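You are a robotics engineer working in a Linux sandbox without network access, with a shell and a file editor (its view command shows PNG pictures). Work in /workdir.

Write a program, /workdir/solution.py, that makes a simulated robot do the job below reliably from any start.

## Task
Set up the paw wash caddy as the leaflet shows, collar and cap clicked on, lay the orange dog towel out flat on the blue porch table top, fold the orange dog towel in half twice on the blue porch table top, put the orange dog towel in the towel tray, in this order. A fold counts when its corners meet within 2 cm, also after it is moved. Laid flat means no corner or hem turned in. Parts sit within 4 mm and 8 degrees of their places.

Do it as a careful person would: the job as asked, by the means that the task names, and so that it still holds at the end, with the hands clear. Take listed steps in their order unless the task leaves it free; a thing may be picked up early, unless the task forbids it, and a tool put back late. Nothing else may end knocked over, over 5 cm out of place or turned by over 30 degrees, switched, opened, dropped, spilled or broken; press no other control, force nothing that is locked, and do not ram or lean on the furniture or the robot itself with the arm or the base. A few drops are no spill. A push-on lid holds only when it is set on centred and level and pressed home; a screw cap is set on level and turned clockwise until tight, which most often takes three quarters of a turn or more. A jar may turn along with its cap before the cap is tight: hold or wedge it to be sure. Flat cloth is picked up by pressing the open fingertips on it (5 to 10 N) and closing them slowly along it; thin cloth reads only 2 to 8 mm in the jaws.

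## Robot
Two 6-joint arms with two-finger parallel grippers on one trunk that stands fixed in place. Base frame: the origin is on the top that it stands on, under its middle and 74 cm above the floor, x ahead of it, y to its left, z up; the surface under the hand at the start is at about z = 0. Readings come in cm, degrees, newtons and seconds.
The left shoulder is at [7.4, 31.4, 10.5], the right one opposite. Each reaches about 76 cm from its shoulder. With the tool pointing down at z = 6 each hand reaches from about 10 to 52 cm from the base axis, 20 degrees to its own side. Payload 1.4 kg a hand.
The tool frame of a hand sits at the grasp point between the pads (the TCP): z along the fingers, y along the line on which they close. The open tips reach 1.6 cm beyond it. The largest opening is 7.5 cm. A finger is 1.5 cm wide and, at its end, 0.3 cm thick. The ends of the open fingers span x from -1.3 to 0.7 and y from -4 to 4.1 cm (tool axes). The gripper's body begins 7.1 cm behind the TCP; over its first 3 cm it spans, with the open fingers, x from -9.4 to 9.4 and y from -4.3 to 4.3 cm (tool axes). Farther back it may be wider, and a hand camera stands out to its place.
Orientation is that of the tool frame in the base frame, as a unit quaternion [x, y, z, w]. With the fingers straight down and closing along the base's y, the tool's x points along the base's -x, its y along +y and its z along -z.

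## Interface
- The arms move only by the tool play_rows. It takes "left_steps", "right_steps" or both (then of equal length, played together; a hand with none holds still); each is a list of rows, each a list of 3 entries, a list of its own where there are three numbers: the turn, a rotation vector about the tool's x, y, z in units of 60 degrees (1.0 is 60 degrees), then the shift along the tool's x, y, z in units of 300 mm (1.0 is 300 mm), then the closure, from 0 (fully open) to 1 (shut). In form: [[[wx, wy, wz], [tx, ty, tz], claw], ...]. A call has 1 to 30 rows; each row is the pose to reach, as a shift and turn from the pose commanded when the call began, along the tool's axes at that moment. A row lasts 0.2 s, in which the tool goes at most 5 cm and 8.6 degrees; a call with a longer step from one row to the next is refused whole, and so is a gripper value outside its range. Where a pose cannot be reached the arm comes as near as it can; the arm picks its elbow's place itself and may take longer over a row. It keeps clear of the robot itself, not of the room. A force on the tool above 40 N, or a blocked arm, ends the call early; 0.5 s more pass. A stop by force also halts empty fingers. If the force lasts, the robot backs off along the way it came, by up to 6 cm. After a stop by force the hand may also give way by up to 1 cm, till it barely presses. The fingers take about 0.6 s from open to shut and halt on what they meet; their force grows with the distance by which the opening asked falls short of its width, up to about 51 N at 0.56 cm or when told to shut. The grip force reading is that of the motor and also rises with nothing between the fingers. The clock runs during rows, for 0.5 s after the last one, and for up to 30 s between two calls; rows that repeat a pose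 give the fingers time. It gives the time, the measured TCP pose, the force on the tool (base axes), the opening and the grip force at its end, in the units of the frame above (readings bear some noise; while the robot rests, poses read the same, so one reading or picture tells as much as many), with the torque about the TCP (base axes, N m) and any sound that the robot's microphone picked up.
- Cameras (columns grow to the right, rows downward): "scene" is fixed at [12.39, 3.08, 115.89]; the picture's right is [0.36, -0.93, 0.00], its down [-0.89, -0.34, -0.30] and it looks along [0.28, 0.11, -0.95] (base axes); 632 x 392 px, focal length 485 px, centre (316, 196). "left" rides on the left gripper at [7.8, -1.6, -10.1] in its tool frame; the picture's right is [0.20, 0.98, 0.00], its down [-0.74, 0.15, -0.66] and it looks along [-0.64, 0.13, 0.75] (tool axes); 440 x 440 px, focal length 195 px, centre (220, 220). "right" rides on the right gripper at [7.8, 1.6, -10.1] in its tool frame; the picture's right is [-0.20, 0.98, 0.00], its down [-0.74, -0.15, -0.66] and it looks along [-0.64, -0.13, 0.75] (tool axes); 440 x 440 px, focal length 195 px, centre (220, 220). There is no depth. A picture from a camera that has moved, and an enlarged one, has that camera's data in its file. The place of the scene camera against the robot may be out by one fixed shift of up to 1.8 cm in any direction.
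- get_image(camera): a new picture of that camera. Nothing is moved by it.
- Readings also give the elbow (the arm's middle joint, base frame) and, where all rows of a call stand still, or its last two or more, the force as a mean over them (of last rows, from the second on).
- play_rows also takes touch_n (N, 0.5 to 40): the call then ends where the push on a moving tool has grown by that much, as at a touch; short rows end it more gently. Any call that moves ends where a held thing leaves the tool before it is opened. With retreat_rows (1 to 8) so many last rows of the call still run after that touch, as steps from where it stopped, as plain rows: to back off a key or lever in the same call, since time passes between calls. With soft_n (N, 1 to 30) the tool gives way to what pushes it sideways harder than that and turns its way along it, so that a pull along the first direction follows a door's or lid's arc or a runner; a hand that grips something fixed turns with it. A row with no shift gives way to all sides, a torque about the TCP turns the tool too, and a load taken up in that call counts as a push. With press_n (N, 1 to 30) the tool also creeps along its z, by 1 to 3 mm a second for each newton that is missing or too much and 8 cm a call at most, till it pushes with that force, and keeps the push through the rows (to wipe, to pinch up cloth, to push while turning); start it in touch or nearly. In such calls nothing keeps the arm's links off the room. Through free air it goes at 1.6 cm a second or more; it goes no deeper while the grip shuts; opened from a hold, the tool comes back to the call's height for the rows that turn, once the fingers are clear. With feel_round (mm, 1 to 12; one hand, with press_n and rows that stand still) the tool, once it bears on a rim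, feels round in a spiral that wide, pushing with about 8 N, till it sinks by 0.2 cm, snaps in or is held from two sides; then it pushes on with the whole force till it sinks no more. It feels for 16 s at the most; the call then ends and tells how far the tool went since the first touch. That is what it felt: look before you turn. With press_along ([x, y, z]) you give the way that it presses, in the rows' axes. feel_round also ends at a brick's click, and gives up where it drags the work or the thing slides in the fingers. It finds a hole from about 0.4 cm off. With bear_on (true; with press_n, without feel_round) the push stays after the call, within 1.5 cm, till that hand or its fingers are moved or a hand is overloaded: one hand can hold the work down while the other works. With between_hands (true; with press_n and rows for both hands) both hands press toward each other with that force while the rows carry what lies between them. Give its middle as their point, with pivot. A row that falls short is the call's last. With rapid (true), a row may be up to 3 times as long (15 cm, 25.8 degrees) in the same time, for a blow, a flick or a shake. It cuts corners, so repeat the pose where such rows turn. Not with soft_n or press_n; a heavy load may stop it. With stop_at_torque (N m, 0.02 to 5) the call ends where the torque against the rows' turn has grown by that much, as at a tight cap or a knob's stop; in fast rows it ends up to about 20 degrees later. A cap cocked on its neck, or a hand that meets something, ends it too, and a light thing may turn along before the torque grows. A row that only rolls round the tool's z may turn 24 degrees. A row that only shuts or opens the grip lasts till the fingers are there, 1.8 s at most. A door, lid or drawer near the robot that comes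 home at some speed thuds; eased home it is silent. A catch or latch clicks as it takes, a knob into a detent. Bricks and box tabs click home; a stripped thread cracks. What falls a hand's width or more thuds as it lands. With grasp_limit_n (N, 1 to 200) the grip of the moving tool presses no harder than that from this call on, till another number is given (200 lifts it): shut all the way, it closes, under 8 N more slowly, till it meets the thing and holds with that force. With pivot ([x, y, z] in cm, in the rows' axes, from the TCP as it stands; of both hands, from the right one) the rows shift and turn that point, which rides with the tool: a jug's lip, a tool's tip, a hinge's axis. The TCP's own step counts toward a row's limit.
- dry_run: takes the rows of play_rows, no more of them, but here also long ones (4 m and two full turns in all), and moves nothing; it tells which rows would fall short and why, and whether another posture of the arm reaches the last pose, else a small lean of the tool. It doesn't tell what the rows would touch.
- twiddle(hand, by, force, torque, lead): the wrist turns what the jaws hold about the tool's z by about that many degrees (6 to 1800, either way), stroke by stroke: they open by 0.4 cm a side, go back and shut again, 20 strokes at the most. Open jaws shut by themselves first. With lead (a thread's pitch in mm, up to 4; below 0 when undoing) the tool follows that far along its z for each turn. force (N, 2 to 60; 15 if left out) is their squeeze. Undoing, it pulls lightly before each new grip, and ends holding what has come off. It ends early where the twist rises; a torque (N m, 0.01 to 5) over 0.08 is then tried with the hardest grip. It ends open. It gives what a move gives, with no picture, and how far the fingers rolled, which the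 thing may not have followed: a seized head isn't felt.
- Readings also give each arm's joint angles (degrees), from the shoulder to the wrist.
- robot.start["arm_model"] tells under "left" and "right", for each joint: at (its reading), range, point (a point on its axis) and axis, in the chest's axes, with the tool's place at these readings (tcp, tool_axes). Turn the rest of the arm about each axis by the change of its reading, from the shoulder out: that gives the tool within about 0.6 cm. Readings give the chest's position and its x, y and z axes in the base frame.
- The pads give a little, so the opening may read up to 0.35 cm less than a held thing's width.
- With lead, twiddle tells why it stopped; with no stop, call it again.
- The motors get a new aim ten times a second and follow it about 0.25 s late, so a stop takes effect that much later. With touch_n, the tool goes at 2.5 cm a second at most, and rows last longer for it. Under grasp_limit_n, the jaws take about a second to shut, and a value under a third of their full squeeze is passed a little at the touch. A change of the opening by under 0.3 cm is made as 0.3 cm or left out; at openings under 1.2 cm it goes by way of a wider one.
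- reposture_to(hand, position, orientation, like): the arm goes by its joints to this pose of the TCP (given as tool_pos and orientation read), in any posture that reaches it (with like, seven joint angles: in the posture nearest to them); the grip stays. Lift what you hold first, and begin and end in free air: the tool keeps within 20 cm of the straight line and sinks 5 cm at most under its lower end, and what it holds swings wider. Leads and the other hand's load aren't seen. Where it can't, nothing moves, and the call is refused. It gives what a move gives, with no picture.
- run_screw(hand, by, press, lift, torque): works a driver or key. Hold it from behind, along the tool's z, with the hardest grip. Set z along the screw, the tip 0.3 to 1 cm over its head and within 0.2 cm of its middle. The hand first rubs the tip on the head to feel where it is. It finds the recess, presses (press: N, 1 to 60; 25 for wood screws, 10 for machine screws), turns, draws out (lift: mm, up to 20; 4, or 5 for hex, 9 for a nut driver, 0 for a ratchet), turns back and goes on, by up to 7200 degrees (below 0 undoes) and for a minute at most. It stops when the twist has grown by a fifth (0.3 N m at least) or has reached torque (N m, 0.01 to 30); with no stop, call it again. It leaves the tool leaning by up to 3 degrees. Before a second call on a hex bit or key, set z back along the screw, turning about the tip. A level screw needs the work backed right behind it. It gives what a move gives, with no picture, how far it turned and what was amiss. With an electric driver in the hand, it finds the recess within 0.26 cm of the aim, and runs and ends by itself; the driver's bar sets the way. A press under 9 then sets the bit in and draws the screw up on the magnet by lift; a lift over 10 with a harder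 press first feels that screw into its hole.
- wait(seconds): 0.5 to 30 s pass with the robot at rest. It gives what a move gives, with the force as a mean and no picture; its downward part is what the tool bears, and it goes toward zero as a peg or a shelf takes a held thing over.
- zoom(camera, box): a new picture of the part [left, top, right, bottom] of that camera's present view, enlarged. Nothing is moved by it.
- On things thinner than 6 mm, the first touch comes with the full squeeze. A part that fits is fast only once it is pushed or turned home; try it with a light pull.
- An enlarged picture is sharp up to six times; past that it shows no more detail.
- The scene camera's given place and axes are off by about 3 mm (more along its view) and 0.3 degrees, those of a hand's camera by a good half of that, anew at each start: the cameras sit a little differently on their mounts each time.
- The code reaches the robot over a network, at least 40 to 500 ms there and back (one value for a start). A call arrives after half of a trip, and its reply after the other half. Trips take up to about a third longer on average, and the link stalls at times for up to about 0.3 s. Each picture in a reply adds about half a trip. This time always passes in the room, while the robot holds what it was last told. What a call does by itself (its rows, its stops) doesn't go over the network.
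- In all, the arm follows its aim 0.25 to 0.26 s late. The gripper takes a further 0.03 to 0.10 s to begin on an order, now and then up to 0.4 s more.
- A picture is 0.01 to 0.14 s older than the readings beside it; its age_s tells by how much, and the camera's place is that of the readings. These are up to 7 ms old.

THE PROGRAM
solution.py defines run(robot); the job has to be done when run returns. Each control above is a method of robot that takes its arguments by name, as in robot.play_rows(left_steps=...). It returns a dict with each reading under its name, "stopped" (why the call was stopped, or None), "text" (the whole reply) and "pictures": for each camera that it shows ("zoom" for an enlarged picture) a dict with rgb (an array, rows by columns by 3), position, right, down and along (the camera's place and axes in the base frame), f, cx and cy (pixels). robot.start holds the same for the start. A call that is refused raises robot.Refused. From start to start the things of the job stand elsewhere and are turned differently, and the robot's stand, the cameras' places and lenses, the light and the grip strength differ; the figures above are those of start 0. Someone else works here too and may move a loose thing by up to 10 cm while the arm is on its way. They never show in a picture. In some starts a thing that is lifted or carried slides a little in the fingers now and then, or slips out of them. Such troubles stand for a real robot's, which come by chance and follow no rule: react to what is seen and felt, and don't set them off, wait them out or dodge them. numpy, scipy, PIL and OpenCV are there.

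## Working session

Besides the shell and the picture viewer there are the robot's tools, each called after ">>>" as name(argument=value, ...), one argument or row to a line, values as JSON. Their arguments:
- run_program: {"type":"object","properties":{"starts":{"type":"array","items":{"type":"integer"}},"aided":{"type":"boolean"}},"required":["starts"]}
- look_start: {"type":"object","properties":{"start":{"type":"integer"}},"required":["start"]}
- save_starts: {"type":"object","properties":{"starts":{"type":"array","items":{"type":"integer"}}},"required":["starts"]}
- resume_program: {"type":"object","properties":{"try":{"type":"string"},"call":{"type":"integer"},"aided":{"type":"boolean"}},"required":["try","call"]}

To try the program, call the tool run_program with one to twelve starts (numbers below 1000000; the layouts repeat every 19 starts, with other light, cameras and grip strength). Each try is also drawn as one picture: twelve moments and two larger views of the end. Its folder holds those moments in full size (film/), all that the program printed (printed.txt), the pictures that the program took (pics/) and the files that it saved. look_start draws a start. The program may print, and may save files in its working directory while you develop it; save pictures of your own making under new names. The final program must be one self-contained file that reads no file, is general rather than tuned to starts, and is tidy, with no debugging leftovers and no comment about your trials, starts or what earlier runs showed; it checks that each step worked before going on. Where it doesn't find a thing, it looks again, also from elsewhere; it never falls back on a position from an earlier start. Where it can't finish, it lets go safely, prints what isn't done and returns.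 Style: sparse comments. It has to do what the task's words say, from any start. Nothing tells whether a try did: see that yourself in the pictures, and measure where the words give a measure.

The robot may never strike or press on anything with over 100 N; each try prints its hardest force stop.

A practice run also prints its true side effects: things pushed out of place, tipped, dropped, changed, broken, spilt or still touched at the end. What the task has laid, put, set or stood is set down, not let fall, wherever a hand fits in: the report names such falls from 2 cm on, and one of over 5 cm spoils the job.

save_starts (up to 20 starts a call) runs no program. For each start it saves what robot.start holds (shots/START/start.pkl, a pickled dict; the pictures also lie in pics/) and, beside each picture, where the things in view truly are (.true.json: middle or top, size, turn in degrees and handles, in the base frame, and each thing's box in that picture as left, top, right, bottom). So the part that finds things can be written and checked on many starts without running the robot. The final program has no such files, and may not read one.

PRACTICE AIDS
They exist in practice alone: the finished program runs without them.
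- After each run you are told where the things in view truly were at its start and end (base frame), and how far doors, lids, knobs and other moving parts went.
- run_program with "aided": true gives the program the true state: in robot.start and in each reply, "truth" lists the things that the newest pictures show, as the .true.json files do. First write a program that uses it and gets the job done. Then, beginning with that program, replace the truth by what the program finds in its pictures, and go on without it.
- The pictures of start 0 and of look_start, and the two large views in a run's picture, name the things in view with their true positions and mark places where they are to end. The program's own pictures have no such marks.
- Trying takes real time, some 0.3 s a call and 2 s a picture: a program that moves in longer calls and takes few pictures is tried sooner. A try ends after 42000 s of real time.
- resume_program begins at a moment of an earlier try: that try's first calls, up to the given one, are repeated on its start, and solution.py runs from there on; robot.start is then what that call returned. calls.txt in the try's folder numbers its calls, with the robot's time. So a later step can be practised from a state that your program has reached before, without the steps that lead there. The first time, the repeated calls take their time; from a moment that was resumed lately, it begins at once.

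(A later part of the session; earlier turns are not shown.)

```bash
cd /workdir && cat src/a_geom.py src/b_arm.py
```

```text
"""Sets up the paw wash caddy, then spreads and folds the dog towel and puts it in its tray."""
import copy
import itertools

import cv2
import numpy as np
from scipy import ndimage
from scipy.optimize import least_squares
from scipy.spatial.transform import Rotation

UP = np.array([0.0, 0.0, 1.0])


class Failed(Exception):
    pass


def vec(*v):
    return np.array(v, float)


def unit(v):
    return v / (np.linalg.norm(v, axis=-1, keepdims=True) + 1e-12)


def turn(w):
    """Rotation matrix of a rotation vector (radians)."""
    return cv2.Rodrigues(np.asarray(w, float))[0]


def turn_of(R):
    return Rotation.from_matrix(R).as_rotvec()


def frame(p, R):
    T = np.eye(4)
    T[:3, :3], T[:3, 3] = R, p
    return T


def upright(p):
    return frame(p, np.eye(3))


def twist(x):
    return frame(x[:3], turn(x[3:6]))


def inv(T):
    return frame(-T[:3, :3].T @ T[:3, 3], T[:3, :3].T)


def apply(T, X):
    return np.asarray(X, float) @ T[:3, :3].T + T[:3, 3]


def shifted(T, d):
    return frame(T[:3, 3] + d, T[:3, :3])


def blend(A, B, t):
    R = turn(t * turn_of(B[:3, :3] @ A[:3, :3].T)) @ A[:3, :3]
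    return frame(A[:3, 3] + t * (B[:3, 3] - A[:3, 3]), R)


def gap(A, B):
    """Distance (cm) and angle (degrees) between two poses."""
    return np.linalg.norm(A[:3, 3] - B[:3, 3]), np.degrees(np.linalg.norm(turn_of(A[:3, :3].T @ B[:3, :3])))


def heading(v):
    return np.degrees(np.arctan2(v[1], v[0]))


def toward(deg):
    return vec(np.cos(np.radians(deg)), np.sin(np.radians(deg)), 0)


def wrap(deg, period=360):
    return (deg + period / 2) % period - period / 2


def hand_pose(p, yaw, pitch, roll=0.0):
    """Fingers down, leaning by pitch toward the heading yaw, then rolled about themselves."""
    y, t, r = np.radians([yaw, pitch, roll])
    return frame(p, turn([0, 0, y]) @ turn([0, -t, 0]) @ np.diag([-1.0, 1, -1]) @ turn([0, 0, r]))


class View:
    """A picture with its camera; T maps camera axes (right, down, along) to the room."""

    def __init__(self, rgb, T, f, c):
        self.rgb, self.T, self.f, self.c = rgb, T, f, np.asarray(c, float)

    @classmethod
    def of(cls, pic):
        R = Rotation.from_matrix(np.array([pic['right'], pic['down'], pic['along']], float).T).as_matrix()
        return cls(np.asarray(pic['rgb']), frame(pic['position'], R), pic['f'], (pic['cx'] - 0.5, pic['cy'] - 0.5))

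    def at(self, T):
        return View(self.rgb, T, self.f, self.c)

    @property
    def eye(self):
        return self.T[:3, 3]

    def project(self, X):
        d = (np.asarray(X, float) - self.eye) @ self.T[:3, :3]
        return self.c + self.f * d[..., :2] / np.maximum(d[..., 2:], 0.1)

    def ray(self, uv):
        d = (np.asarray(uv, float) - self.c) / self.f
        return np.concatenate([d, np.ones_like(d[..., :1])], -1) @ self.T[:3, :3].T

    def on_plane(self, uv, z):
        d = self.ray(uv)
        return self.eye + d * ((z - self.eye[2]) / np.minimum(d[..., 2:], -1e-3))

    def inside(self, uv, margin=1.0):
        h, w = self.rgb.shape[:2]
        return ((uv[..., 0] > margin) & (uv[..., 0] < w - 1 - margin)
                & (uv[..., 1] > margin) & (uv[..., 1] < h - 1 - margin))


def sample(img, uv):
    """Bilinear look-up of img at an array of (column, row) points."""
    flat = np.asarray(uv, np.float32).reshape(-1, 2)
    n = len(flat)
    grid = np.zeros((n // 1000 + 1, 1000, 2), np.float32)
    grid.reshape(-1, 2)[:n] = np.clip(flat, -1e4, 1e4)
    out = cv2.remap(img, grid, None, cv2.INTER_LINEAR, borderMode=cv2.BORDER_REPLICATE)
    return out.reshape((-1,) + img.shape[2:])[:n].reshape(np.shape(uv)[:-1] + img.shape[2:])
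JOINTS = [0, 1, 3, 4, 5, 6]
DRAG = vec(0.18, 1.0, 0.7, 0.7, 0.5, 0.45)
STIFFNESS = np.radians([80, 80, 80, 10, 10, 10])
RUN_UP = vec(0.5, 0.9, 0.9, 1.0, 0.9, 1.0)
OPEN = 7.5
DEG6 = vec(1, 1, 1, *np.radians([1, 1, 1]))


class Arm:
    """Kinematics and state of one arm. `errors` holds base shift, joint offsets and camera shift."""

    def __init__(self, side, start):
        self.side = side
        self.out = 1 if side == 'left' else -1
        m = start['arm_model'][side]
        chest = np.array(start['chest position'], float)
        self.zero = np.array(m['at'], float)[JOINTS]
        self.range = np.array(m['range'], float)[JOINTS]
        self.points = np.array(m['point'], float)[JOINTS] + chest
        self.axes = unit(np.array(m['axis'], float)[JOINTS])
        self.tool = frame(m['tcp'] + chest, Rotation.from_matrix(np.array(m['tool_axes']).T).as_matrix())
        self.base = self.points[0] * [1, 1, 0]
        self.errors = np.zeros(18)
        self.claw = 0.0
        self.lag = np.array([-DRAG, DRAG])
        self.update(start)
        self.aim = self.q.copy()
        self.synced = False
        self.mount = inv(self.read) @ View.of(start['pictures'][side]).T

    def update(self, reply):
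        s = self.side
        self.read = frame(reply[s + '_tool_pos'], Rotation.from_quat(reply[s + '_orientation']).as_matrix())
        rounded = np.array(reply[s + '_joint angles'], float)[JOINTS]
        exact = self.solve(self.read, rounded)
        self.q = rounded if exact is None else (rounded + exact) / 2
        self.force = np.array(reply[s + '_contact_force'], float)
        self.opening = reply[s + '_opening']

    def chain(self, q):
        R, t, points, axes = np.eye(3), np.zeros(3), [], []
        for point, axis, a in zip(self.points, self.axes, np.radians(q - self.zero)):
            points.append(R @ point + t)
            axes.append(R @ axis)
            Q = turn(axis * a)
            R, t = R @ Q, R @ (point - Q @ point) + t
        return frame(t, R) @ self.tool, np.array(points), np.array(axes)

    def solve(self, T, q):
        q = np.array(q, float)
        for _ in range(20):
            now, points, axes = self.chain(q)
            e = np.r_[T[:3, 3] - now[:3, 3], 20 * turn_of(T[:3, :3] @ now[:3, :3].T)]
            if np.abs(e).max() < 2e-3:
                return q
            J = np.vstack([np.cross(axes, now[:3, 3] - points).T, 20 * axes.T])
            step = np.linalg.solve(J.T @ J + 0.05 * np.eye(6), J.T @ e)
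            q += np.degrees(step * min(1, 0.5 / np.abs(step).max()))
        return None

    def stand(self, errors):
        return frame(self.base, np.eye(3)) @ twist(errors[:6] * DEG6) @ frame(-self.base, np.eye(3))

    def pose(self, q=None, errors=None):
        """Where the tool truly is at these readings."""
        errors = self.errors if errors is None else errors
        return self.stand(errors) @ self.chain((self.q if q is None else q) + errors[6:12])[0]

    def lens(self, errors=None):
        return self.mount @ twist((self.errors if errors is None else errors)[12:] * DEG6)

    def camera(self, q=None, errors=None):
        return self.pose(q, errors) @ self.lens(errors)

    def ik(self, T, near=None, margin=3.5):
        """Readings at which the tool truly has this pose, or None."""
        if near is None:
            bearing = heading(T[:3, 3] - self.base)
            near = vec(self.axes[0, 2] * bearing, 30, 85, 45, 90, 0)
            for roll in (0, 70, -70):
                q = self.ik(T, near + [0, 0, 0, 0, 0, roll], margin)
                if q is not None:
                    return q
            return None
        q = self.solve(inv(self.stand(self.errors)) @ T, near + self.errors[6:12])
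        if q is None:
            return None
        q -= self.errors[6:12]
        return q if (q > self.range[:, 0] + margin).all() and (q < self.range[:, 1] - margin).all() else None

    def trail(self, way):
        """How far each joint stays behind its aim when it moves this way (1 or -1)."""
        return np.where(way > 0, self.lag[1], self.lag[0])

    def learn(self, way):
        """Takes the present lag as that of the joints that have just come this way (0: unknown)."""
        lag = np.clip(self.aim - self.q, -2.5 * DRAG - 0.3, 2.5 * DRAG + 0.3)
        change = np.where(way == 0, 0, lag - self.trail(way))
        self.lag = self.lag + change * np.where([way < 0, way > 0], 1.0, 0.5)
        middle = self.lag.mean(0)
        half = np.clip((self.lag[1] - self.lag[0]) / 2, 0.6 * DRAG, 1.6 * DRAG)
        middle = np.where(way == 0, middle, lag - way * half)
        self.lag = np.array([middle - half, middle + half])

    def jacobian(self, q, point):
        """Shift (cm) and turn (degrees) of a point of the room that rides with the tool, per degree."""
        _, points, axes = self.chain(q + self.errors[6:12])
        stand = self.stand(self.errors)
        axes = axes @ stand[:3, :3].T
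        return np.vstack([np.radians(1) * np.cross(axes, point - apply(stand, points)).T, axes.T])

    def strain(self, q, point, force):
        """How far the aim has to lie beyond q for the tool to exert this force at that point."""
        return self.jacobian(q, point)[:3].T @ force / np.radians(100) / STIFFNESS

    def bearing(self, p):
        return heading(p - self.base)

    def links(self, q=None):
        """Balls (centres, radii) that wrap the arm up to the wrist."""
        P = apply(self.stand(self.errors), self.chain((self.q if q is None else q) + self.errors[6:12])[1])
        P[0, 2] = 0
        balls = [(a + t * (b - a), r) for a, b, r in zip(P[:-1], P[1:], (5, 5, 6, 4.5, 4.5))
                 for t in np.linspace(0, 1, int(np.linalg.norm(b - a) / 3) + 2)]
        return np.array([c for c, _ in balls]), np.array([r for _, r in balls], float)


def hand_shape(opening):
    """Balls (centres in tool axes, radii) that wrap the fingers and the gripper's body."""
    balls = []
    for z in np.arange(1.2, -6.1, -0.8):
        thick = np.interp(-z, [-1.6, 5.5], [0.2, 1.15])
        heel = np.interp(-z, [-1.6, 2.5, 4, 5.2], [-1.1, -5, -6.5, -9.4])
        for x in np.linspace(0.5 - thick, heel + thick, int((0.5 - heel) / 1.2) + 2):
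            balls += [(x, s * (opening / 2 + thick), z, thick + 0.15) for s in (1, -1)]
    balls += [(x, y, -7.4, 1.4) for x in np.linspace(-8.2, -0.6, 5) for y in np.linspace(-4, 4, 5)]
    balls += [(-4.4, 0, z, 3.3) for z in (-10, -13, -16)]
    balls = np.array(balls)
    return balls[:, :3], balls[:, 3]


def hand_balls(arm, opening):
    centres, radii = hand_shape(opening)
    eye = arm.mount[:3, 3] - 1.1 * arm.mount[:3, 2]
    rod = [eye + t * (vec(-2, 0, -12) - eye) for t in (0, 0.25, 0.45, 0.65, 0.85)]
    return np.vstack([centres, rod]), np.r_[radii, 1.9, 1, 1, 1, 1]


class Body:
    """Both arms, moved through rows that are worked out in joint angles."""

    def __init__(self, robot):
        self.robot = robot
        self.left, self.right = Arm('left', robot.start), Arm('right', robot.start)
        self.arms = (self.left, self.right)
        self.heard = ''

    def call(self, name, **args):
        try:
            reply = getattr(self.robot, name)(**args)
        except self.robot.Refused as why:
            raise Failed(f'{name} was refused: {why}')
        for arm in self.arms:
            if arm.side + '_tool_pos' in reply:
                arm.update(reply)
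        self.heard += str(reply.get('heard', ''))
        dbg_call(self, name, args, reply)  #DBG
        return reply

    def sync(self, arm):
        """After a stop the commanded pose is unknown: command one outright."""
        T = arm.chain(np.clip(arm.aim, arm.range[:, 0] + 2, arm.range[:, 1] - 2))[0]
        self.call('reposture_to', hand=arm.side, position=T[:3, 3].tolist(),
                  orientation=Rotation.from_matrix(T[:3, :3]).as_quat().tolist(),
                  like=np.insert(arm.q, 2, 0).tolist())
        arm.aim, arm.synced = arm.solve(T, arm.aim), True

    def play(self, paths, claws=None, **options):
        """paths: {arm: joint angles, one set a row}. Returns the last reply; ends at a stop."""
        n = max(len(p) for p in paths.values())
        claws = {arm: np.atleast_1d((claws or {}).get(arm, arm.claw)) for arm in paths}
        for first in range(0, n, 30):
            args = dict(options)
            for arm, path in paths.items():
                part, shut = ([rows[min(k, len(rows) - 1)] for k in range(first, min(n, first + 30))]
                              for rows in (path, claws[arm]))
                back = inv(arm.chain(arm.aim)[0])
                steps = [back @ arm.chain(q)[0] for q in part]
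                args[arm.side + '_steps'] = [[(np.degrees(turn_of(D[:3, :3])) / 60).tolist(),
                                              (D[:3, 3] / 30).tolist(), float(c)] for D, c in zip(steps, shut)]
                arm.aim, arm.claw = np.array(part[-1]), shut[-1]
            reply = self.call('play_rows', **args)
            short = any('out of reach' in key for key in reply)
            if reply['stopped'] or short or 'press_n' in options:
                for arm in paths:
                    arm.aim, arm.synced = arm.q.copy(), False
                reply['stopped'] = reply['stopped'] or (short and 'out of reach') or None
                break
        return reply

    @staticmethod
    def split(arm, stops, speed):
        """Rows through these joint angles, at most `speed` cm each."""
        rows, last = [], arm.aim
        for q in stops:
            far, angle = gap(arm.chain(last)[0], arm.chain(q)[0])
            swing = np.abs(q - last).max()
            n = int(max(far / speed, angle / min(6.0, 3 * speed), swing / min(5.0, 3 * speed))) + 1
            rows += [last + (q - last) * k / n for k in range(1, n + 1)]
            last = q
        return rows

    @staticmethod
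    def line(arm, poses, step=2.0, begin=None):
        """Joint angles along straight lines through true poses."""
        q = arm.q if begin is None else begin
        last, out = arm.pose(q), []
        for T in poses:
            far, angle = gap(last, T)
            n = int(max(far / step, angle / 6)) + 1
            for k in range(1, n + 1):
                q = arm.ik(blend(last, T, k / n), q, margin=2.5 if k == n else 0.5)
                if q is None:
                    raise Failed(f'the {arm.side} hand cannot reach {np.round(T[:3, 3])}')
                out.append(q)
            last = T
        return out

    @staticmethod
    def lead(arm, path):
        """Adds to a path what each joint needs to overcome its friction."""
        out, last, ahead = [], arm.q, np.clip(arm.aim - arm.q, *arm.lag)
        for q in path:
            ahead = np.clip(ahead + 12 * DRAG * (q - last), *arm.lag)
            out.append(np.clip(q + ahead, arm.range[:, 0] + 1.2, arm.range[:, 1] - 1.2))
            last = q
        return out

    def follow(self, arm, path, speed=3.0, claw=None, **options):
        rows = self.split(arm, self.lead(arm, path), speed)
        return self.play({arm: rows}, None if claw is None else {arm: claw}, **options)

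    def move(self, arm, *poses, speed=3.0, claw=None, **options):
        return self.follow(arm, self.line(arm, poses, 0.8 * speed), speed, claw, **options)

    def arrive(self, arm, T, away):
        """Backs off toward `away` and comes to T in one run of every joint, so that their lag repeats."""
        back, goal = self.line(arm, [shifted(T, away), T], 99)[-2:]
        way = np.where(goal >= back, 1, -1)
        back = goal - way * np.maximum(np.abs(goal - back), RUN_UP)
        aims = [back + arm.trail(np.where(way * (back - arm.q) < 0, -way, way)), back + arm.trail(way), goal + arm.trail(way)]
        rows = self.split(arm, aims[:1], 1.5) + aims[:1] + [aims[1] + t * (aims[2] - aims[1]) for t in (0.25, 0.5, 0.75, 1, 1, 1)]
        reply = self.play({arm: rows})
        if not reply['stopped']:
            arm.learn(way)
        return reply

    def grip(self, arm, width, rows=3, **options):
        return self.play({arm: [arm.aim] * rows}, {arm: float(np.clip(1 - width / OPEN, 0, 1))}, **options)
```

```bash
cd /workdir && cat src/g_towel.py src/m_job.py
```

```text
LONG, SHORT, LAYER = 41.4, 27.3, 0.6


def square_to(v):
    """The level direction a quarter turn to the left of v."""
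    return np.cross(UP, v)


class Sheet:
    """The towel's outline from above, pieced together from views."""
    CELL = 0.15

    def __init__(self, xs, ys):
        self.X = np.stack(np.meshgrid(np.arange(*xs, self.CELL), np.arange(*ys, self.CELL), 0.0), -1)[:, :, 0]
        self.known = np.zeros(self.X.shape[:2], bool)
        self.red = self.known.copy()

    def add(self, e, layers=1):
        """Fills in what this view shows of the cells that are still unknown."""
        uv = np.array([e.view.project(self.X + z * UP) for z in (0.1, LAYER * layers - 0.1)])
        new = (sample(e.free, uv).min(0) > 0.99) & ((self.X - e.view.eye) @ e.view.T[:3, 2] > 2) & ~self.known
        self.red[new] = (sample(e.maps['red'], uv).min(0) > 0.5)[new]
        self.known |= new
        mask = cv2.morphologyEx(self.red.astype(np.uint8), cv2.MORPH_CLOSE, np.ones((5, 5)))
        contours = cv2.findContours(mask, cv2.RETR_EXTERNAL, cv2.CHAIN_APPROX_NONE)[0]
        rim = max(contours, key=cv2.contourArea, default=np.zeros((1, 1, 2), np.int32))
        mask = cv2.drawContours(0 * mask, [rim], -1, 1, -1)
        self.area = mask.sum() * self.CELL ** 2
        self.middle = self.X[mask > 0].mean(0)
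        self.depth = cv2.distanceTransform(mask, cv2.DIST_L2, 5) * self.CELL
        cells = rim[::-1, 0, 1], rim[::-1, 0, 0]
        self.rim = self.X[cells]
        self.sure = ndimage.binary_erosion(self.known, iterations=3)[cells]
        return self

    def depth_at(self, P):
        return sample(self.depth, (P - self.X[0, 0])[..., :2] / self.CELL)

    def along_rim(self, ahead):
        s = np.r_[0, np.cumsum(np.linalg.norm(self.rim - np.roll(self.rim, -1, 0), axis=1))]
        return np.stack([np.interp(s[:-1] + ahead, s[:-1], c, period=s[-1] + 1e-6) for c in self.rim.T], 1)

    def tips(self):
        """The outline's outward corners: (point, angle, whether its sides are in plain view)."""
        a, b = (unit(self.along_rim(s) - self.rim) for s in (3.0, -3.0))
        angle = np.degrees(np.arctan2(np.cross(a, b)[:, 2], (a * b).sum(1))) % 360
        sharpest = angle == ndimage.minimum_filter1d(angle, 35, mode='wrap')
        plain = ndimage.minimum_filter1d(self.sure, 15, mode='wrap')
        found = []
        for k in np.flatnonzero(sharpest & (angle < 140)):
            if all(np.linalg.norm(self.rim[k] - p) > 2 for p, _, _ in found):
                found.append((self.rim[k], angle[k], plain[k]))
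        return found

    def hem(self, start, way, near, far, slack):
        """Fits a straight piece of the outline near the line from `start` along `way`: a point and a direction."""
        P = self.rim[self.sure] - start
        s, off = P @ way, P @ square_to(way)
        tangent = unit(self.along_rim(0.6) - self.along_rim(-0.6))[self.sure]
        on = (s > near) & (s < far) & (np.abs(off) < slack) & (np.abs(tangent @ way) > 0.85)
        if on.sum() * self.CELL < 1.0:
            return None
        s, off = s[on], off[on]
        line = vec(np.median(off), 0)
        for spread in (0.5, 0.25, 0.15):
            w = 1 / (1 + ((off - line[0] - line[1] * s) / spread) ** 2)
            A = np.c_[np.ones(len(s)), s]
            line = np.linalg.solve(A.T @ (A * w[:, None]) + np.diag([0, 8.0]), A.T @ (w * off))
        return start + line[0] * square_to(way), unit(way + line[1] * square_to(way))

    def corner(self, guess, a, b, slack=1.8, reach=6.0):
        """Where the two hems meet that run from about `guess` along a and b, or None."""
        for slack in (slack, 0.7):
            hems = [self.hem(guess, way, 0.6, reach, slack) for way in (a, b)]
            if hems[0] is None or hems[1] is None:
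                return None
            (p, a), (q, b) = hems
            guess = p + a * np.cross(q - p, b)[2] / np.cross(a, b)[2]
        return guess

    def box(self):
        """The least rectangle round the outline: its corners (near left, far left, far right, near right)."""
        P = cv2.boxPoints(cv2.minAreaRect(self.rim[:, :2].astype(np.float32)))
        P = np.c_[P, np.zeros(4)][np.argsort(-np.arctan2(*(P - P.mean(0)).T[::-1]))]
        ahead = [unit(P[(k + 1) % 4] - P[k])[0] for k in range(4)]
        return np.roll(P, -np.argmax(ahead), 0)

    def corners(self):
        """The box's corners, each set where its own two hems meet, or None if one of them is missing."""
        P = self.box()
        C = [self.corner(P[k], unit(P[k - 1] - P[k]), unit(P[k - 3] - P[k]), 2.5) for k in range(4)]
        return None if any(c is None for c in C) else np.array(C)

    def is_flat(self):
        """Tells if the outline is that of the whole towel, with no corner or hem turned in."""
        C = self.corners()
        if C is None:
            return False
        lengths = np.sort(np.linalg.norm(C - np.roll(C, 1, 0), axis=1)) - [SHORT, SHORT, LONG, LONG]
        blunt = np.linalg.norm(self.rim - C[:, None], axis=2).min(1).max()
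        dent = np.max(np.min([(self.rim - C[k]) @ square_to(unit(C[k - 1] - C[k])) for k in range(4)], 0))
        dbg('flat?', C[:, :2].round(1).tolist(), lengths, round(blunt, 2), round(dent, 2), round(self.area / LONG / SHORT, 3))  #DBG
        return lengths.min() > -1.7 and lengths.max() < 2 and blunt < 0.8 and dent < 1.5 and self.area > 0.96 * LONG * SHORT

    def pairs(self):
        """Pairs of corners to lift the towel by, rated: far apart is good, the ends of a long hem are best."""
        tips, out = self.tips(), []
        for (p, a, plain), (q, b, clear) in itertools.combinations(tips, 2):
            far = np.linalg.norm(p - q)
            likely = np.interp([a, b], [20, 40, 70, 80, 102, 112, 135], [0.4, 0.7, 0.75, 1, 1, 0.6, 0.1]) * np.where([plain, clear], 1, 0.6)
            edge = self.depth_at(p + np.linspace(0.1, 0.9, 20)[:, None] * (q - p))
            hem = np.interp(far - LONG, [-6, -1.2, 0.8, 2.5], [0, 1, 1, 0]) * likely.prod() * (0.6 + 0.4 * (edge < 1.2).mean())
            if far > 14:
                out.append((far / 10 + likely.mean() + 3 * hem, p, q))
        return out

    def pinch_spot(self, tip, way, span):
        """The point nearest to a corner for one fingertip such that the other, `span` along `way`, is on cloth too."""
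        P = tip + grid((-7, 7), (-7, 7), 0.25)
        P = P[(self.depth_at(P + span * way) > 0.9) & (self.depth_at(P) > 1.5) & (self.depth_at(P + span / 2 * way) > 1.3)]
        return P[np.linalg.norm(P + span / 2 * way - tip, axis=1).argmin()] if len(P) else None
class Worker(Body):
    """Looking and getting about among the things on the table."""

    def __init__(self, robot):
        super().__init__(robot)
        self.cameras = {name: View.of(pic) for name, pic in robot.start['pictures'].items()}
        self.survey = Survey(self, self.cameras['scene'].T)
        self.posts = {'unknown': PARTS_BLANKET, 'towel': (42, -10, 24, 7.5), 'mast': (0, 0, 6, 150)}
        self.tables = {}
        self.load = {arm: NOTHING for arm in self.arms}
        self.filled = []
        self.marks = {'caddy': Caddy(self.filled), 'tray': Tray()}
        self.index = {}

    def place(self, name):
        return flat_pose(self.survey.places[self.index[name]])

    @property
    def caddy(self):
        return self.place('caddy')

    def look(self, arm=None, at=None, pad=0.0):
        """A picture of a hand's camera or the scene camera, enlarged on the points `at` if given."""
        name = 'scene' if arm is None else arm.side
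        T = self.survey.scene() if arm is None else arm.camera()
        whole = self.cameras[name].at(T)
        if at is not None:
            at = np.atleast_2d(at)
            uv = whole.project(at)
            size = np.array(whole.rgb.shape[1::-1])
            rim = 3 + pad * whole.f / np.linalg.norm(at - whole.eye, axis=1).min()
            lo, hi = np.clip(uv.min(0) - rim, 0, size), np.clip(uv.max(0) + rim, 0, size)
            half = size * np.clip(((hi - lo) / size).max(), 1 / 6, 1) / 2
            if half[0] < 0.45 * size[0]:
                mid = np.clip((lo + hi) / 2, half, size - half)
                box = np.rint(np.r_[mid - half, mid + half]).astype(int).tolist()
                return View.of(self.call('zoom', camera=name, box=box)['pictures']['zoom']).at(T)
        return View.of(self.call('get_image', camera=name)['pictures'][name]).at(T)

    def hand(self, arm, q=None, opening=None, loaded=True):
        centres, radii = hand_balls(arm, arm.opening if opening is None else opening)
        if loaded:
            centres, radii = join((centres, radii), self.load[arm])
        return apply(arm.pose(q), centres), radii

    def robot_balls(self):
        return join(*[part for arm in self.arms for part in (self.hand(arm), arm.links())])

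    def blockers(self):
        return self.robot_balls()

    def evidence(self, arm=None, at=None, pad=0.0):
        name = 'scene' if arm is None else arm.side
        balls = join(*[b for a in self.arms for b in (self.hand(a, loaded=a is not arm), a.links())])
        if name not in self.tables:
            self.tables[name] = table_tone(self.look(arm), balls)
        return Evidence(self.look(arm, at, pad), self.tables[name], balls)

    def clear(self, arm, path, opening=None, ignore=()):
        """The least distance of the hand and its load from the things about and from its own shoulder."""
        centres, radii = join(hand_balls(arm, arm.opening if opening is None else opening), self.load[arm])
        posts = np.vstack([post for name, post in self.posts.items() if name not in ignore]
                          + [(*a.base[:2], 6.5, 15) for a in self.arms])
        least = 20.0
        for q in path:
            c = apply(arm.pose(q), centres)
            near = posts[np.hypot(*(posts[:, :2] - c[:, :2].mean(0)).T) < posts[:, 2] + 22]
            if len(near):
                out = np.hypot(c[:, None, 0] - near[:, 0], c[:, None, 1] - near[:, 1]) - near[:, 2]
                up = c[:, None, 2] - near[:, 3]
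                d = np.hypot(np.maximum(out, 0), np.maximum(up, 0)) + np.minimum(np.maximum(out, up), 0)
                least = min(least, (d.min(1) - radii).min())
        return least

    def upward(self, arm, q, height):
        """Joint angles over the same spot at this height, leaning out as far as that needs."""
        T = arm.pose(q)
        axis = np.cross(toward(arm.bearing(T[:3, 3])), UP)
        for lean in range(0, 70, 4):
            high = arm.ik(frame([T[0, 3], T[1, 3], max(height, T[2, 3])], turn(axis * np.radians(lean)) @ T[:3, :3]), q)
            if high is not None:
                return high
        return q

    def travel(self, arm, goal, claw=None, speed=4.0, ignore=()):
        """Goes to these joint angles, over the things on the table."""
        if not arm.synced:
            self.sync(arm)
        need = min(2.0, self.clear(arm, [arm.q], None, ignore) - 0.2, self.clear(arm, [goal], None, ignore) - 0.2)
        floor = min(3.0, *[self.hand(arm, q)[0][:, 2].min() - 0.3 for q in (arm.q, goal)])
        best = (-99, None)
        for height in (None, 12, 15, 18, 21, 24, 28):
            stops = [goal] if height is None else [self.upward(arm, arm.q, height), self.upward(arm, goal, height), goal]
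            path = self.split(arm, stops, 2.5)
            low = min(self.hand(arm, q)[0][:, 2].min() for q in path)
            room = min(self.clear(arm, path, None, ignore), need + low - floor)
            best = max(best, (room, stops), key=lambda b: b[0])
            if room >= need:
                break
        dbg('travel', arm.side, arm.pose(goal)[:3, 3], 'height', height, 'room', round(best[0], 1), round(need, 1))  #DBG
        stops = best[1]
        stops[-1] = self.lead(arm, stops)[-1]
        reply = self.play({arm: self.split(arm, stops, speed)}, None if claw is None else {arm: claw})
        if reply['stopped']:
            raise Failed(f"the {arm.side} hand was stopped on its way: {reply['stopped']}")

    def park(self, arms, region):
        """Folds the arms back to where they hide the least of these points from the scene camera."""
        view = self.cameras['scene'].at(self.survey.scene())
        for arm in arms:
            options = []
            for swing in (0, 25, 50, 75, 100):
                for radius in (17, 24):
                    q = arm.ik(hand_pose(arm.base + radius * toward(arm.out * swing) + 22 * UP, arm.out * swing, 32))
                    if q is not None:
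                        hides = hidden(view, region, join(self.hand(arm, q), arm.links(q))).mean()
                        options.append((hides + 1e-4 * np.abs(q - arm.q).max(), q))
            self.travel(arm, min(options, key=lambda o: o[0])[1])

    def viewpoint(self, arm, spot, targets, yaw, pitch, roll=0, share=0.9):
        """Joint angles near the given hand pose from which the camera sees the targets past the fingers."""
        whole = self.cameras[arm.side]
        tries = sorted((abs(a) + 1.5 * abs(b), a, b) for a in range(-60, 61, 10) for b in range(-24, 41, 8))
        for _, a, b in tries:
            T = hand_pose(spot, yaw + a, pitch + b, roll)
            view = whole.at(T @ arm.lens())
            seen = view.inside(view.project(targets), 25) & ((targets - view.eye) @ view.T[:3, 2] > 3)
            if seen.mean() < share:
                continue
            q = arm.ik(T, margin=5)
            if q is not None and self.clear(arm, [q]) > 2.5 and (seen & ~hidden(view, targets, self.hand(arm, q))).mean() >= share:
                return q
        return None

    def outline(self, name):
        half = self.marks[name].half
        return apply(self.place(name), sides(half, 0.5, CADDY_TOP)[0][::3])

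    def sight_mark(self, name, arm, reach=0.0, turns=(0,)):
        """Fits a landmark in a new picture and adds it to the survey. Tells if it showed."""
        mark, C, here = self.marks[name], self.place(name), self.survey.places[self.index[name]]
        view = self.look(arm, self.outline(name), reach + 1)
        if reach:
            C = flat_pose(search_mark(view, mark, here, reach, here[2] + np.array(turns), mark.half[0] / 30)[0])
        C, H, matched = fit_mark(view, mark, C, self.blockers())
        D = inv(self.place(name)) @ C  #DBG
        dbg('sight', name, arm and arm.side, D[:3, 3], np.degrees(turn_of(D[:3, :3])), round(matched, 2))  #DBG
        dbg_part('mark', view, [(mark, C)])  #DBG
        if matched < 0.6:
            return False
        self.survey.add(self.index[name], arm, None if arm is None else arm.q, view, C, H)
        self.survey.solve()
        return True

    def find_mark(self, name, arm, around):
        """Finds a landmark with the scene camera, moving this arm aside if need be."""
        for attempt in range(3):
            place, score = search_mark(self.look(), self.marks[name], around, 40, np.arange(-180, 180, 5), 0.5)
            dbg('find', name, place, round(score, 2))  #DBG
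            self.index[name] = len(self.survey.places)
            self.survey.places.append(place)
            if score > 0.45 and self.sight_mark(name, None, 1.5, (-3, 0, 3)):
                return
            self.survey.places.pop()
            swing = arm.out * (100 - 40 * attempt)
            self.travel(arm, arm.ik(hand_pose(arm.base + 22 * toward(swing) + 22 * UP, swing, 32)))
        raise Failed(f'the {name} was not found')

    def moved(self, name):
        """Tells if the scene camera shows a landmark in a new place, and notes that place."""
        old, mark = self.index[name], self.marks[name]
        here, view = self.survey.places[old], self.look(None, self.outline(name), 12)
        matched = fit_mark(view, mark, self.place(name), self.blockers())[2]
        dbg('moved?', name, round(matched, 2))  #DBG
        if matched > 0.55:
            return False
        if name == 'caddy' and len(self.filled) > 3:
            mark = Caddy(HOLES)
        place, score = search_mark(view, mark, here, 12, here[2] + np.arange(-36, 37, 4), mark.half[0] / 20)
        dbg('moved?', name, place - here, round(score, 2))  #DBG
        if score < 0.4 or np.abs((place - here) / [1.0, 1.0, 5]).max() < 1:
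            return False
        self.index[name] = len(self.survey.places)
        self.survey.places.append(place)
        if self.sight_mark(name, None, 0.5):
            return True
        self.index[name] = old
        self.survey.places.pop()
        return False

    def calibrate(self, arm, name, spots, share=0.9, least=4):
        """Looks at a landmark from many postures. spots: bearing, radius, height, pitch and roll of the hand."""
        sightings = self.survey.sightings
        for attempt in range(3):
            first = len(sightings)
            for bearing, radius, height, pitch, roll in spots:
                bearing += (0, 5, -5)[attempt]
                spot = arm.base + radius * toward(bearing) + height * UP
                targets = self.outline(name)
                yaw = bearing + 0.5 * wrap(heading(targets.mean(0) - spot + 12 * toward(bearing)) - bearing)
                q = self.viewpoint(arm, spot, targets, yaw, pitch, roll, share)
                if q is not None:
                    self.travel(arm, q)
                    known = sum(s[0] is arm for s in sightings)
                    self.sight_mark(name, arm, 7 if known < 2 else 3, np.arange(-8, 9, 2) if known < 3 else (0,))
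            self.park([arm], self.outline(name))
            last = len(sightings)
            if self.moved(name):
                del sightings[first:last]
                self.survey.solve(3)
            elif sum(s[0] is arm for s in sightings) >= least:
                self.survey.solve(3)
                return
        raise Failed(f'the {arm.side} hand camera did not see the {name} often enough')

    def ready_left(self):
        for arm in self.arms:
            arm.aim = self.upward(arm, arm.q, arm.read[2, 3] + 1.5)
            self.sync(arm)
        self.park(self.arms, PARTS_AREA)
        self.find_mark('caddy', self.left, (45, 20))
        self.calibrate(self.left, 'caddy', LEFT_SPOTS, least=6)

    def ready_right(self):
        self.park(self.arms, grid((22, 58), (-48, 20), 6, 2.0))
        self.find_mark('tray', self.right, (45, -25))
        self.fence_tray()
        self.calibrate(self.right, 'tray', RIGHT_SPOTS, 0.65)
        self.calibrate(self.right, 'caddy', FAR_SPOTS, 0.7)

    def fence_tray(self):
        ground = apply(self.place('tray'), grid((-12, 12), (-8, 8), 2))
        self.posts['tray'] = np.c_[ground[:, :2], [(2.3, CADDY_TOP)] * len(ground)]


PARTS_BLANKET = [(45, 15, 26, 10.5), (45, 50, 26, 10.5)]
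PARTS_AREA = grid((22, 58), (0, 62), 6, 2.0)
LEFT_SPOTS = [(0, 36, 18, 22, 0), (8, 40, 20, 28, 25), (-10, 43, 16, 22, -30), (-35, 36, 16, 12, 0),
              (-45, 25, 16, 8, -35), (0, 21, 17, 10, 30), (5, 28, 24, 35, -20), (45, 24, 16, 8, 0),
              (35, 34, 17, 15, 35), (20, 42, 17, 22, -15), (-20, 42, 20, 30, 10)]
RIGHT_SPOTS = [(0, 22, 19, 12, -20), (0, 32, 22, 22, 15), (5, 42, 22, 30, -10), (-20, 42, 18, 25, 30),
               (-35, 27, 17, 8, 0), (22, 46, 17, 28, -25), (35, 36, 16, 12, 0), (45, 25, 16, 8, 30),
               (20, 30, 27, 35, -30), (25, 38, 12, 10, 20)]
FAR_SPOTS = [(55, 48, 18, 30, 0), (45, 53, 16, 35, -25), (60, 38, 17, 15, 25)]
```

```bash
cd /workdir && cat src/p_cloth.py src/q_spread.py
```

```text
TIP = vec(-0.3, 0, 1.6)
SPAN = 4.0
TOWEL_AREA = grid((22, 58), (-26, 22), 6, 2.0)


def tip_pose(p, R):
    """The hand's pose, turned by R, that has the lowest corners of its fingertips about p."""
    return frame(p - R @ (TIP + [np.clip(-6 * R[2, 0], -0.8, 0.8), 0, 0]), R)


def about(axis, deg):
    return turn(unit(axis) * np.radians(deg))


class Draper(Fitter):
    """Moves that handle cloth."""

    def tip(self, arm):
        T = arm.pose()
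        return T[:3, 3] - tip_pose(np.zeros(3), T[:3, :3])[:3, 3]

    def leaning(self, arm, p, R, near=None):
        """The pose with the tips at p that leans out from the turn R no more than its reach needs."""
        axis = np.cross(toward(arm.bearing(p)), UP)
        for lean in range(0, 100, 2):
            T = tip_pose(p, about(axis, lean) @ R)
            if arm.ik(T, near, margin=6) is not None:
                return T
        raise Failed(f'the {arm.side} hand cannot reach {np.round(p)}')

    def stances(self, arm, p, across, tilt, slack=20):
        """Turns of the hand for a pinch at p whose jaws close along `across`, best first: (rating, R)."""
        out = []
        for off in range(-slack, slack + 1, 10):
            for yaw in heading(across) + off + vec(90, -90):
                for pitch in (0, 8, -8, 16, -16, 24, 32, 38) if abs(wrap(yaw - arm.bearing(p))) < 115 else ():
                    R = about(np.cross(UP, toward(heading(across) + off)), tilt) @ hand_pose(p, yaw, pitch)[:3, :3]
                    q = arm.ik(tip_pose(p * [1, 1, 0], R), margin=8)
                    high = None if q is None else arm.ik(tip_pose(vec(p[0], p[1], 4), R), q, margin=4)
                    if high is not None:
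                        room = self.clear(arm, [q], 4.0, ['towel'])
                        out.append((min(room, 1.5) - 3 * max(0, 0.5 - room) - 0.02 * abs(off) - 0.008 * abs(pitch)
                                    - 0.002 * abs(q[5]), R))
        return sorted(out, key=lambda o: -o[0])

    @staticmethod
    def finger_pose(grasp, z, opening):
        """grasp: (point, turn, way). One fingertip is over that point; the other lies that way, not under the top."""
        p, R, way = grasp
        jaw = R[:, 1] * np.sign(R[:, 1] @ way) * opening
        return tip_pose(vec(p[0], p[1], max(z, -jaw[2])) + jaw / 2, R)

    def hover(self, grasps, span, z):
        for arm, (p, R, way) in grasps.items():
            self.travel(arm, arm.ik(self.leaning(arm, vec(p[0], p[1], 9) + way * span / 2, R)), 1 - span / OPEN)
        self.carry({arm: [self.finger_pose(grasp, z, span)] for arm, grasp in grasps.items()}, 2.0)

    def press_on(self, poses, force):
        self.carry({arm: [T] for arm, T in poses.items()}, 0.7)
        push = {arm: arm.strain(arm.q, self.tip(arm), -force * UP) for arm in poses}
        self.play({arm: [arm.aim + t * push[arm] for t in (0.3, 0.6, 1)] for arm in poses})

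    def pinch(self, grasps, span=SPAN, force=5.0, top=0.3):
        """Presses one fingertip of each hand on the cloth and sweeps the other up to it. Gives the points pressed."""
        self.press_on({arm: self.finger_pose(grasp, top - 0.1, span) for arm, grasp in grasps.items()}, force)
        pressed = {arm: self.tip(arm) - R[:, 1] * np.sign(R[:, 1] @ way) * span / 2 for arm, (_, R, way) in grasps.items()}
        dbg('pressed', *[np.r_[pressed[a] - grasps[a][0], a.force[2]] for a in grasps])  #DBG
        widths, sweep = np.linspace(span, 0, 5)[1:], {}
        for arm, grasp in grasps.items():
            q = [arm.ik(self.finger_pose(grasp, top, max(w, 0.5)), arm.q, 0) for w in [span, *widths]]
            sweep[arm] = [arm.aim + q[k] - q[0] for k in (1, 2, 3, 4, 4, 4, 4)]
        self.play(sweep, {arm: 1 - widths / OPEN for arm in grasps})
        dbg('shut', *[np.r_[self.tip(a) - grasps[a][0], a.opening, _STATE['reply'][a.side + '_gripper_force']] for a in grasps])  #DBG
        self.play({arm: [arm.q + t * (arm.aim - arm.q) for t in (0.5, 0, 0)] for arm in grasps}, {arm: 1 for arm in grasps})
        dbg('grip', *[a.opening for a in grasps])  #DBG
        return pressed

    def snap(self, name, arms):  #DBG
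        for arm in arms:  #DBG
            dbg_img(name + '_' + arm.side, self.look(arm, self.tip(arm), 4.5).rgb)  #DBG

    def carry(self, routes, speed=2.5, openings=None):
        """Moves the hands together through their lists of poses. openings: of the jaws, row by row."""
        for arm in routes:
            if not arm.synced:
                self.sync(arm)
        paths, last = {arm: [] for arm in routes}, {arm: arm.q for arm in routes}
        for goals in zip(*routes.values()):
            legs = {arm: (arm.pose(last[arm]), T) for arm, T in zip(routes, goals)}
            n = int(max(max(far / speed, angle / 5) for far, angle in (gap(*leg) for leg in legs.values()))) + 1
            for arm, leg in legs.items():
                for t in np.arange(1, n + 1) / n:
                    last[arm] = self.line(arm, [blend(*leg, t)], 99, last[arm])[-1]
                    paths[arm].append(last[arm])
        aims = {arm: [arm.aim] + self.lead(arm, path) for arm, path in paths.items()}
        rows = {arm: [] for arm in routes}
        for k in range(1, len(aims[arm])):
            n = int(max(max(far / 4.8, angle / 8) for far, angle in
                        (gap(arm.chain(q[k - 1])[0], arm.chain(q[k])[0]) for arm, q in aims.items()))) + 1
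            for arm, q in aims.items():
                rows[arm] += [q[k - 1] + (q[k] - q[k - 1]) * t / n for t in range(1, n + 1)]
        if openings is None:
            return self.play(rows)
        return self.play({arm: r + r[-1:] * (len(openings) - len(r)) for arm, r in rows.items()},
                         {arm: 1 - openings / OPEN for arm in rows})

    def lead_through(self, routes, turns, speed=2.5):
        """routes: {arm: points for the tips}; turns: {arm: how the hand is turned, if it can be}."""
        return self.carry({arm: [self.leaning(arm, p, turns[arm]) for p in points] for arm, points in routes.items()}, speed)

    def let_go(self, ways, span=SPAN):
        """Opens each hand by moving only the finger that lies its way from the other, and lifts it."""
        aside = {arm: [self.leaning(arm, self.tip(arm) + way * span / 2, arm.pose()[:3, :3])] for arm, way in ways.items()}
        self.carry(aside, span / 7.9, span * vec(0, 0.3, 0.55, 0.8, 1))
        self.lead_through({arm: [self.tip(arm) + z * UP for z in (3, 9)] for arm in ways},
                          {arm: arm.pose()[:3, :3] for arm in ways}, 2.0)

    def cloth_view(self, arm=None, at=None, pad=0.0):
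        """Evidence in which whatever may hide the towel counts as unknown."""
        e = self.evidence(arm, at, pad)
        for name in self.marks if arm is None else ():
            top = self.outline(name)
            cv2.fillConvexPoly(e.free, cv2.convexHull(e.view.project(np.vstack([top, top * [1, 1, 0]])).astype(np.int32)), 0)
        e.free = np.maximum(e.free, cv2.dilate(e.maps['red'], np.ones((3, 3))) > 0.9)
        e.free[[0, -1]], e.free[:, [0, -1]] = 0, 0
        for name in self.filled:
            e.explain(PARTS[name], self.places[name])
        return e

    def see_towel(self, layers=1):
        """The towel's outline, from the scene camera and, where that can't see it, from the hands."""
        self.park(self.arms, TOWEL_AREA)
        e = self.cloth_view(None, TOWEL_AREA, 3)
        sheet = Sheet((10, 66), (-50, 50)).add(e, layers)
        if not sheet.sure.all() or sheet.area < 100:
            sheet.add(self.cloth_view(), layers)
        for arm in self.arms:
            doubt = sheet.rim[~sheet.sure & (arm.out * sheet.rim[:, 1] > 0)]
            if len(doubt) > 10:
                p = doubt.mean(0)
                T = self.leaning(arm, p + 15 * UP - 3 * toward(arm.bearing(p)), hand_pose(p, arm.bearing(p), 0)[:3, :3])
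                self.travel(arm, arm.ik(T))
                sheet.add(self.cloth_view(arm), layers)
                self.park([arm], TOWEL_AREA)
        dbg_sheet(self, sheet, e)  #DBG
        if sheet.area < 100:
            raise Failed('the towel was not found')
        return sheet
ALONG, ACROSS = vec(1, 0, 0), vec(0, 1, 0)
HANG = 30.0


class Spreader(Draper):
    """Lays the towel out flat: again and again it is lifted by two corners, pulled taut and laid down."""

    def choose_place(self):
        """The middle of the flat towel's near hem: by the table's edge, between the caddy and the tray."""
        self.park(self.arms, TOWEL_AREA)
        X = grid((8, 34), (-20, 20), 0.25).reshape(161, -1, 3)
        t = sample(tints(self.look().rgb), self.cameras['scene'].at(self.survey.scene()).project(X)) - self.tables['scene']
        on_top = np.median(t[..., 1] - t[..., 0], 0) > -0.2
        edge = X[0, np.argmax(ndimage.minimum_filter1d(on_top, 9, origin=-4)), 0]
        between = (self.outline('caddy')[:, 1].min() + self.outline('tray')[:, 1].max()) / 2
        self.home = vec(max(edge + 2.5, 22), between, 0)
        dbg('edge', edge, self.home)  #DBG
        self.posts['towel'] = (37, 0, 32, 5.5)

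    def lay_route(self, outward, half):
        """Where the middle between the hands passes when they lay the hanging towel down."""
        end = self.home + (SHORT - 1.8 if outward else 1.8) * ALONG
        aside = max(0.0, half + 4 - LONG / 2) * ACROSS
        steps = ((29, HANG), (28, 22), (16, 11), (6, 3), (0, 0.9))
        return [end + (-back if outward else back) * ALONG + (1 - back / 29) * aside + z * UP for back, z in steps]

    def apart(self, postures):
        """The least distance between the two arms at these joint angles."""
        (a, r), (b, s) = (join(self.hand(arm, q, SPAN), arm.links(q)) for arm, q in postures.items())
        return (np.linalg.norm(a[:, None] - b, axis=2) - r[:, None] - s).min()

    def plan_lift(self, sheet, ends):
        """Pinches at these two corners from which the towel can be laid, or None."""
        ends = sorted(ends, key=lambda p: -p[1])
        far, v = np.linalg.norm(ends[0] - ends[1]), unit(ends[0] - ends[1])
        outward = (sheet.middle - ends[0]) @ square_to(v) > 5 and far < LONG + 2
        route, grasps, turns = self.lay_route(outward, 17), {}, {}
        for arm, tip in zip(self.arms, ends):
            options = []
            for off in (0, 20, -20, 45, -45, 70, -70):
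                way = toward(heading(arm.out * v) + off)
                p = sheet.pinch_spot(tip, way, SPAN)
                for rating, R in [] if p is None else self.stances(arm, p + SPAN / 2 * way, way, 0, 0)[:3]:
                    level = hand_pose(p, heading(-R[:, 0]) + 90 - heading(v), 0)[:3, :3]
                    if all(abs(wrap(heading(-level[:, 0]) - arm.bearing(c + arm.out * 17 * ACROSS))) < 100 for c in route):
                        options.append((rating - 0.012 * abs(off) - 0.3 * np.linalg.norm(p + SPAN / 2 * way - tip), (p, R, way), level))
                if options and max(o[0] for o in options) > 0.2:
                    break
            if not options or max(o[0] for o in options) < -2.5:
                return None
            _, grasps[arm], turns[arm] = max(options, key=lambda o: o[0])
        if self.apart({arm: arm.ik(tip_pose(p, R), margin=0) for arm, (p, R, _) in grasps.items()}) < 1:
            return None
        return grasps, turns, outward

    def hang_and_lay(self, grasps, turns, outward):
        left, right = self.arms
        self.hover(grasps, SPAN, 2.5)
        self.pinch(grasps)
        if min(arm.opening for arm in self.arms) < 0.1:
            self.let_go({arm: grasps[arm][2] for arm in self.arms})
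            return
        line = self.tip(left) - self.tip(right)
        middle, half, swing = (self.tip(left) + self.tip(right)) / 2, np.hypot(*line[:2]) / 2, 90 - heading(line)
        top = self.lay_route(outward, half)[0]

        def poses(stops):
            """stops: (middle, half the distance of the hands, how far their line is still to turn)."""
            return {arm: [self.leaning(arm, c + arm.out * h * toward(90 - a), about(UP, -a) @ turns[arm]) for c, h, a in stops]
                    for arm in self.arms}

        lifted = middle + (HANG - 6) * UP
        self.carry(poses([(middle + 4 * UP, half, swing), (middle + 14 * UP, half, swing), (lifted, half, swing)]
                         + [(lifted + t * (top - lifted), half, (1 - t) * swing) for t in (0.33, 0.67, 1)]), 3.5)
        while half < 22:
            asked = half + 1.8
            self.carry(poses([(top, asked, 0)]), 1.0)
            half = (self.tip(left) - self.tip(right))[1] / 2
            dbg('stretch', round(asked, 1), round(half, 1), left.force[1], right.force[1], left.opening, right.opening)  #DBG
            if half < asked - 0.8:
                break
        dbg_img('hang', self.look(None, grid((16, 60), (-26, 26), 4, 15.0)).rgb[::2, ::2])  #DBG
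        stops = [(c, half - 0.5, 0) for c in self.lay_route(outward, half)]
        for first in range(1, len(stops)):
            if not self.carry(poses(stops[first:]), 2.8)['stopped']:
                break
        self.let_go({arm: about(UP, swing) @ grasps[arm][2] for arm in self.arms})

    def lies_ready(self, sheet):
        if not sheet.is_flat():
            return False
        C = sheet.corners()
        near = np.abs(C[[0, 3]] - self.home - np.outer([1, -1], LONG / 2 * ACROSS))
        return near[:, 0].max() < 3 and near[:, 1].max() < 2.8 and C[:, 0].min() > self.home[0] - 2.2

    def spread(self):
        used = []
        for attempt in range(12):
            sheet = self.see_towel()
            if self.lies_ready(sheet):
                return sheet
            dbg_keep(self, 'spread')  #DBG
            worn = [sum(0.3 * (np.linalg.norm(u - p) < 4) + 0.3 * (np.linalg.norm(u - q) < 4) for u in used) for _, p, q in sheet.pairs()]
            for (rating, *ends), wear in sorted(zip(sheet.pairs(), worn), key=lambda o: o[1] - o[0][0])[:10]:
                plan = self.plan_lift(sheet, ends)
                dbg('pair', round(rating, 1), round(wear, 1), *ends, np.linalg.norm(ends[0] - ends[1]), plan and ('outward' if plan[2] else 'toward'))  #DBG
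                if plan:
                    break
            else:
                raise Failed('no two corners of the towel are within reach')
            self.hang_and_lay(*plan)
            used += list(ends) + [self.tip(arm) * [1, 1, 0] + 2 * arm.out * ACROSS for arm in self.arms]
        raise Failed('the towel does not lie flat')
```

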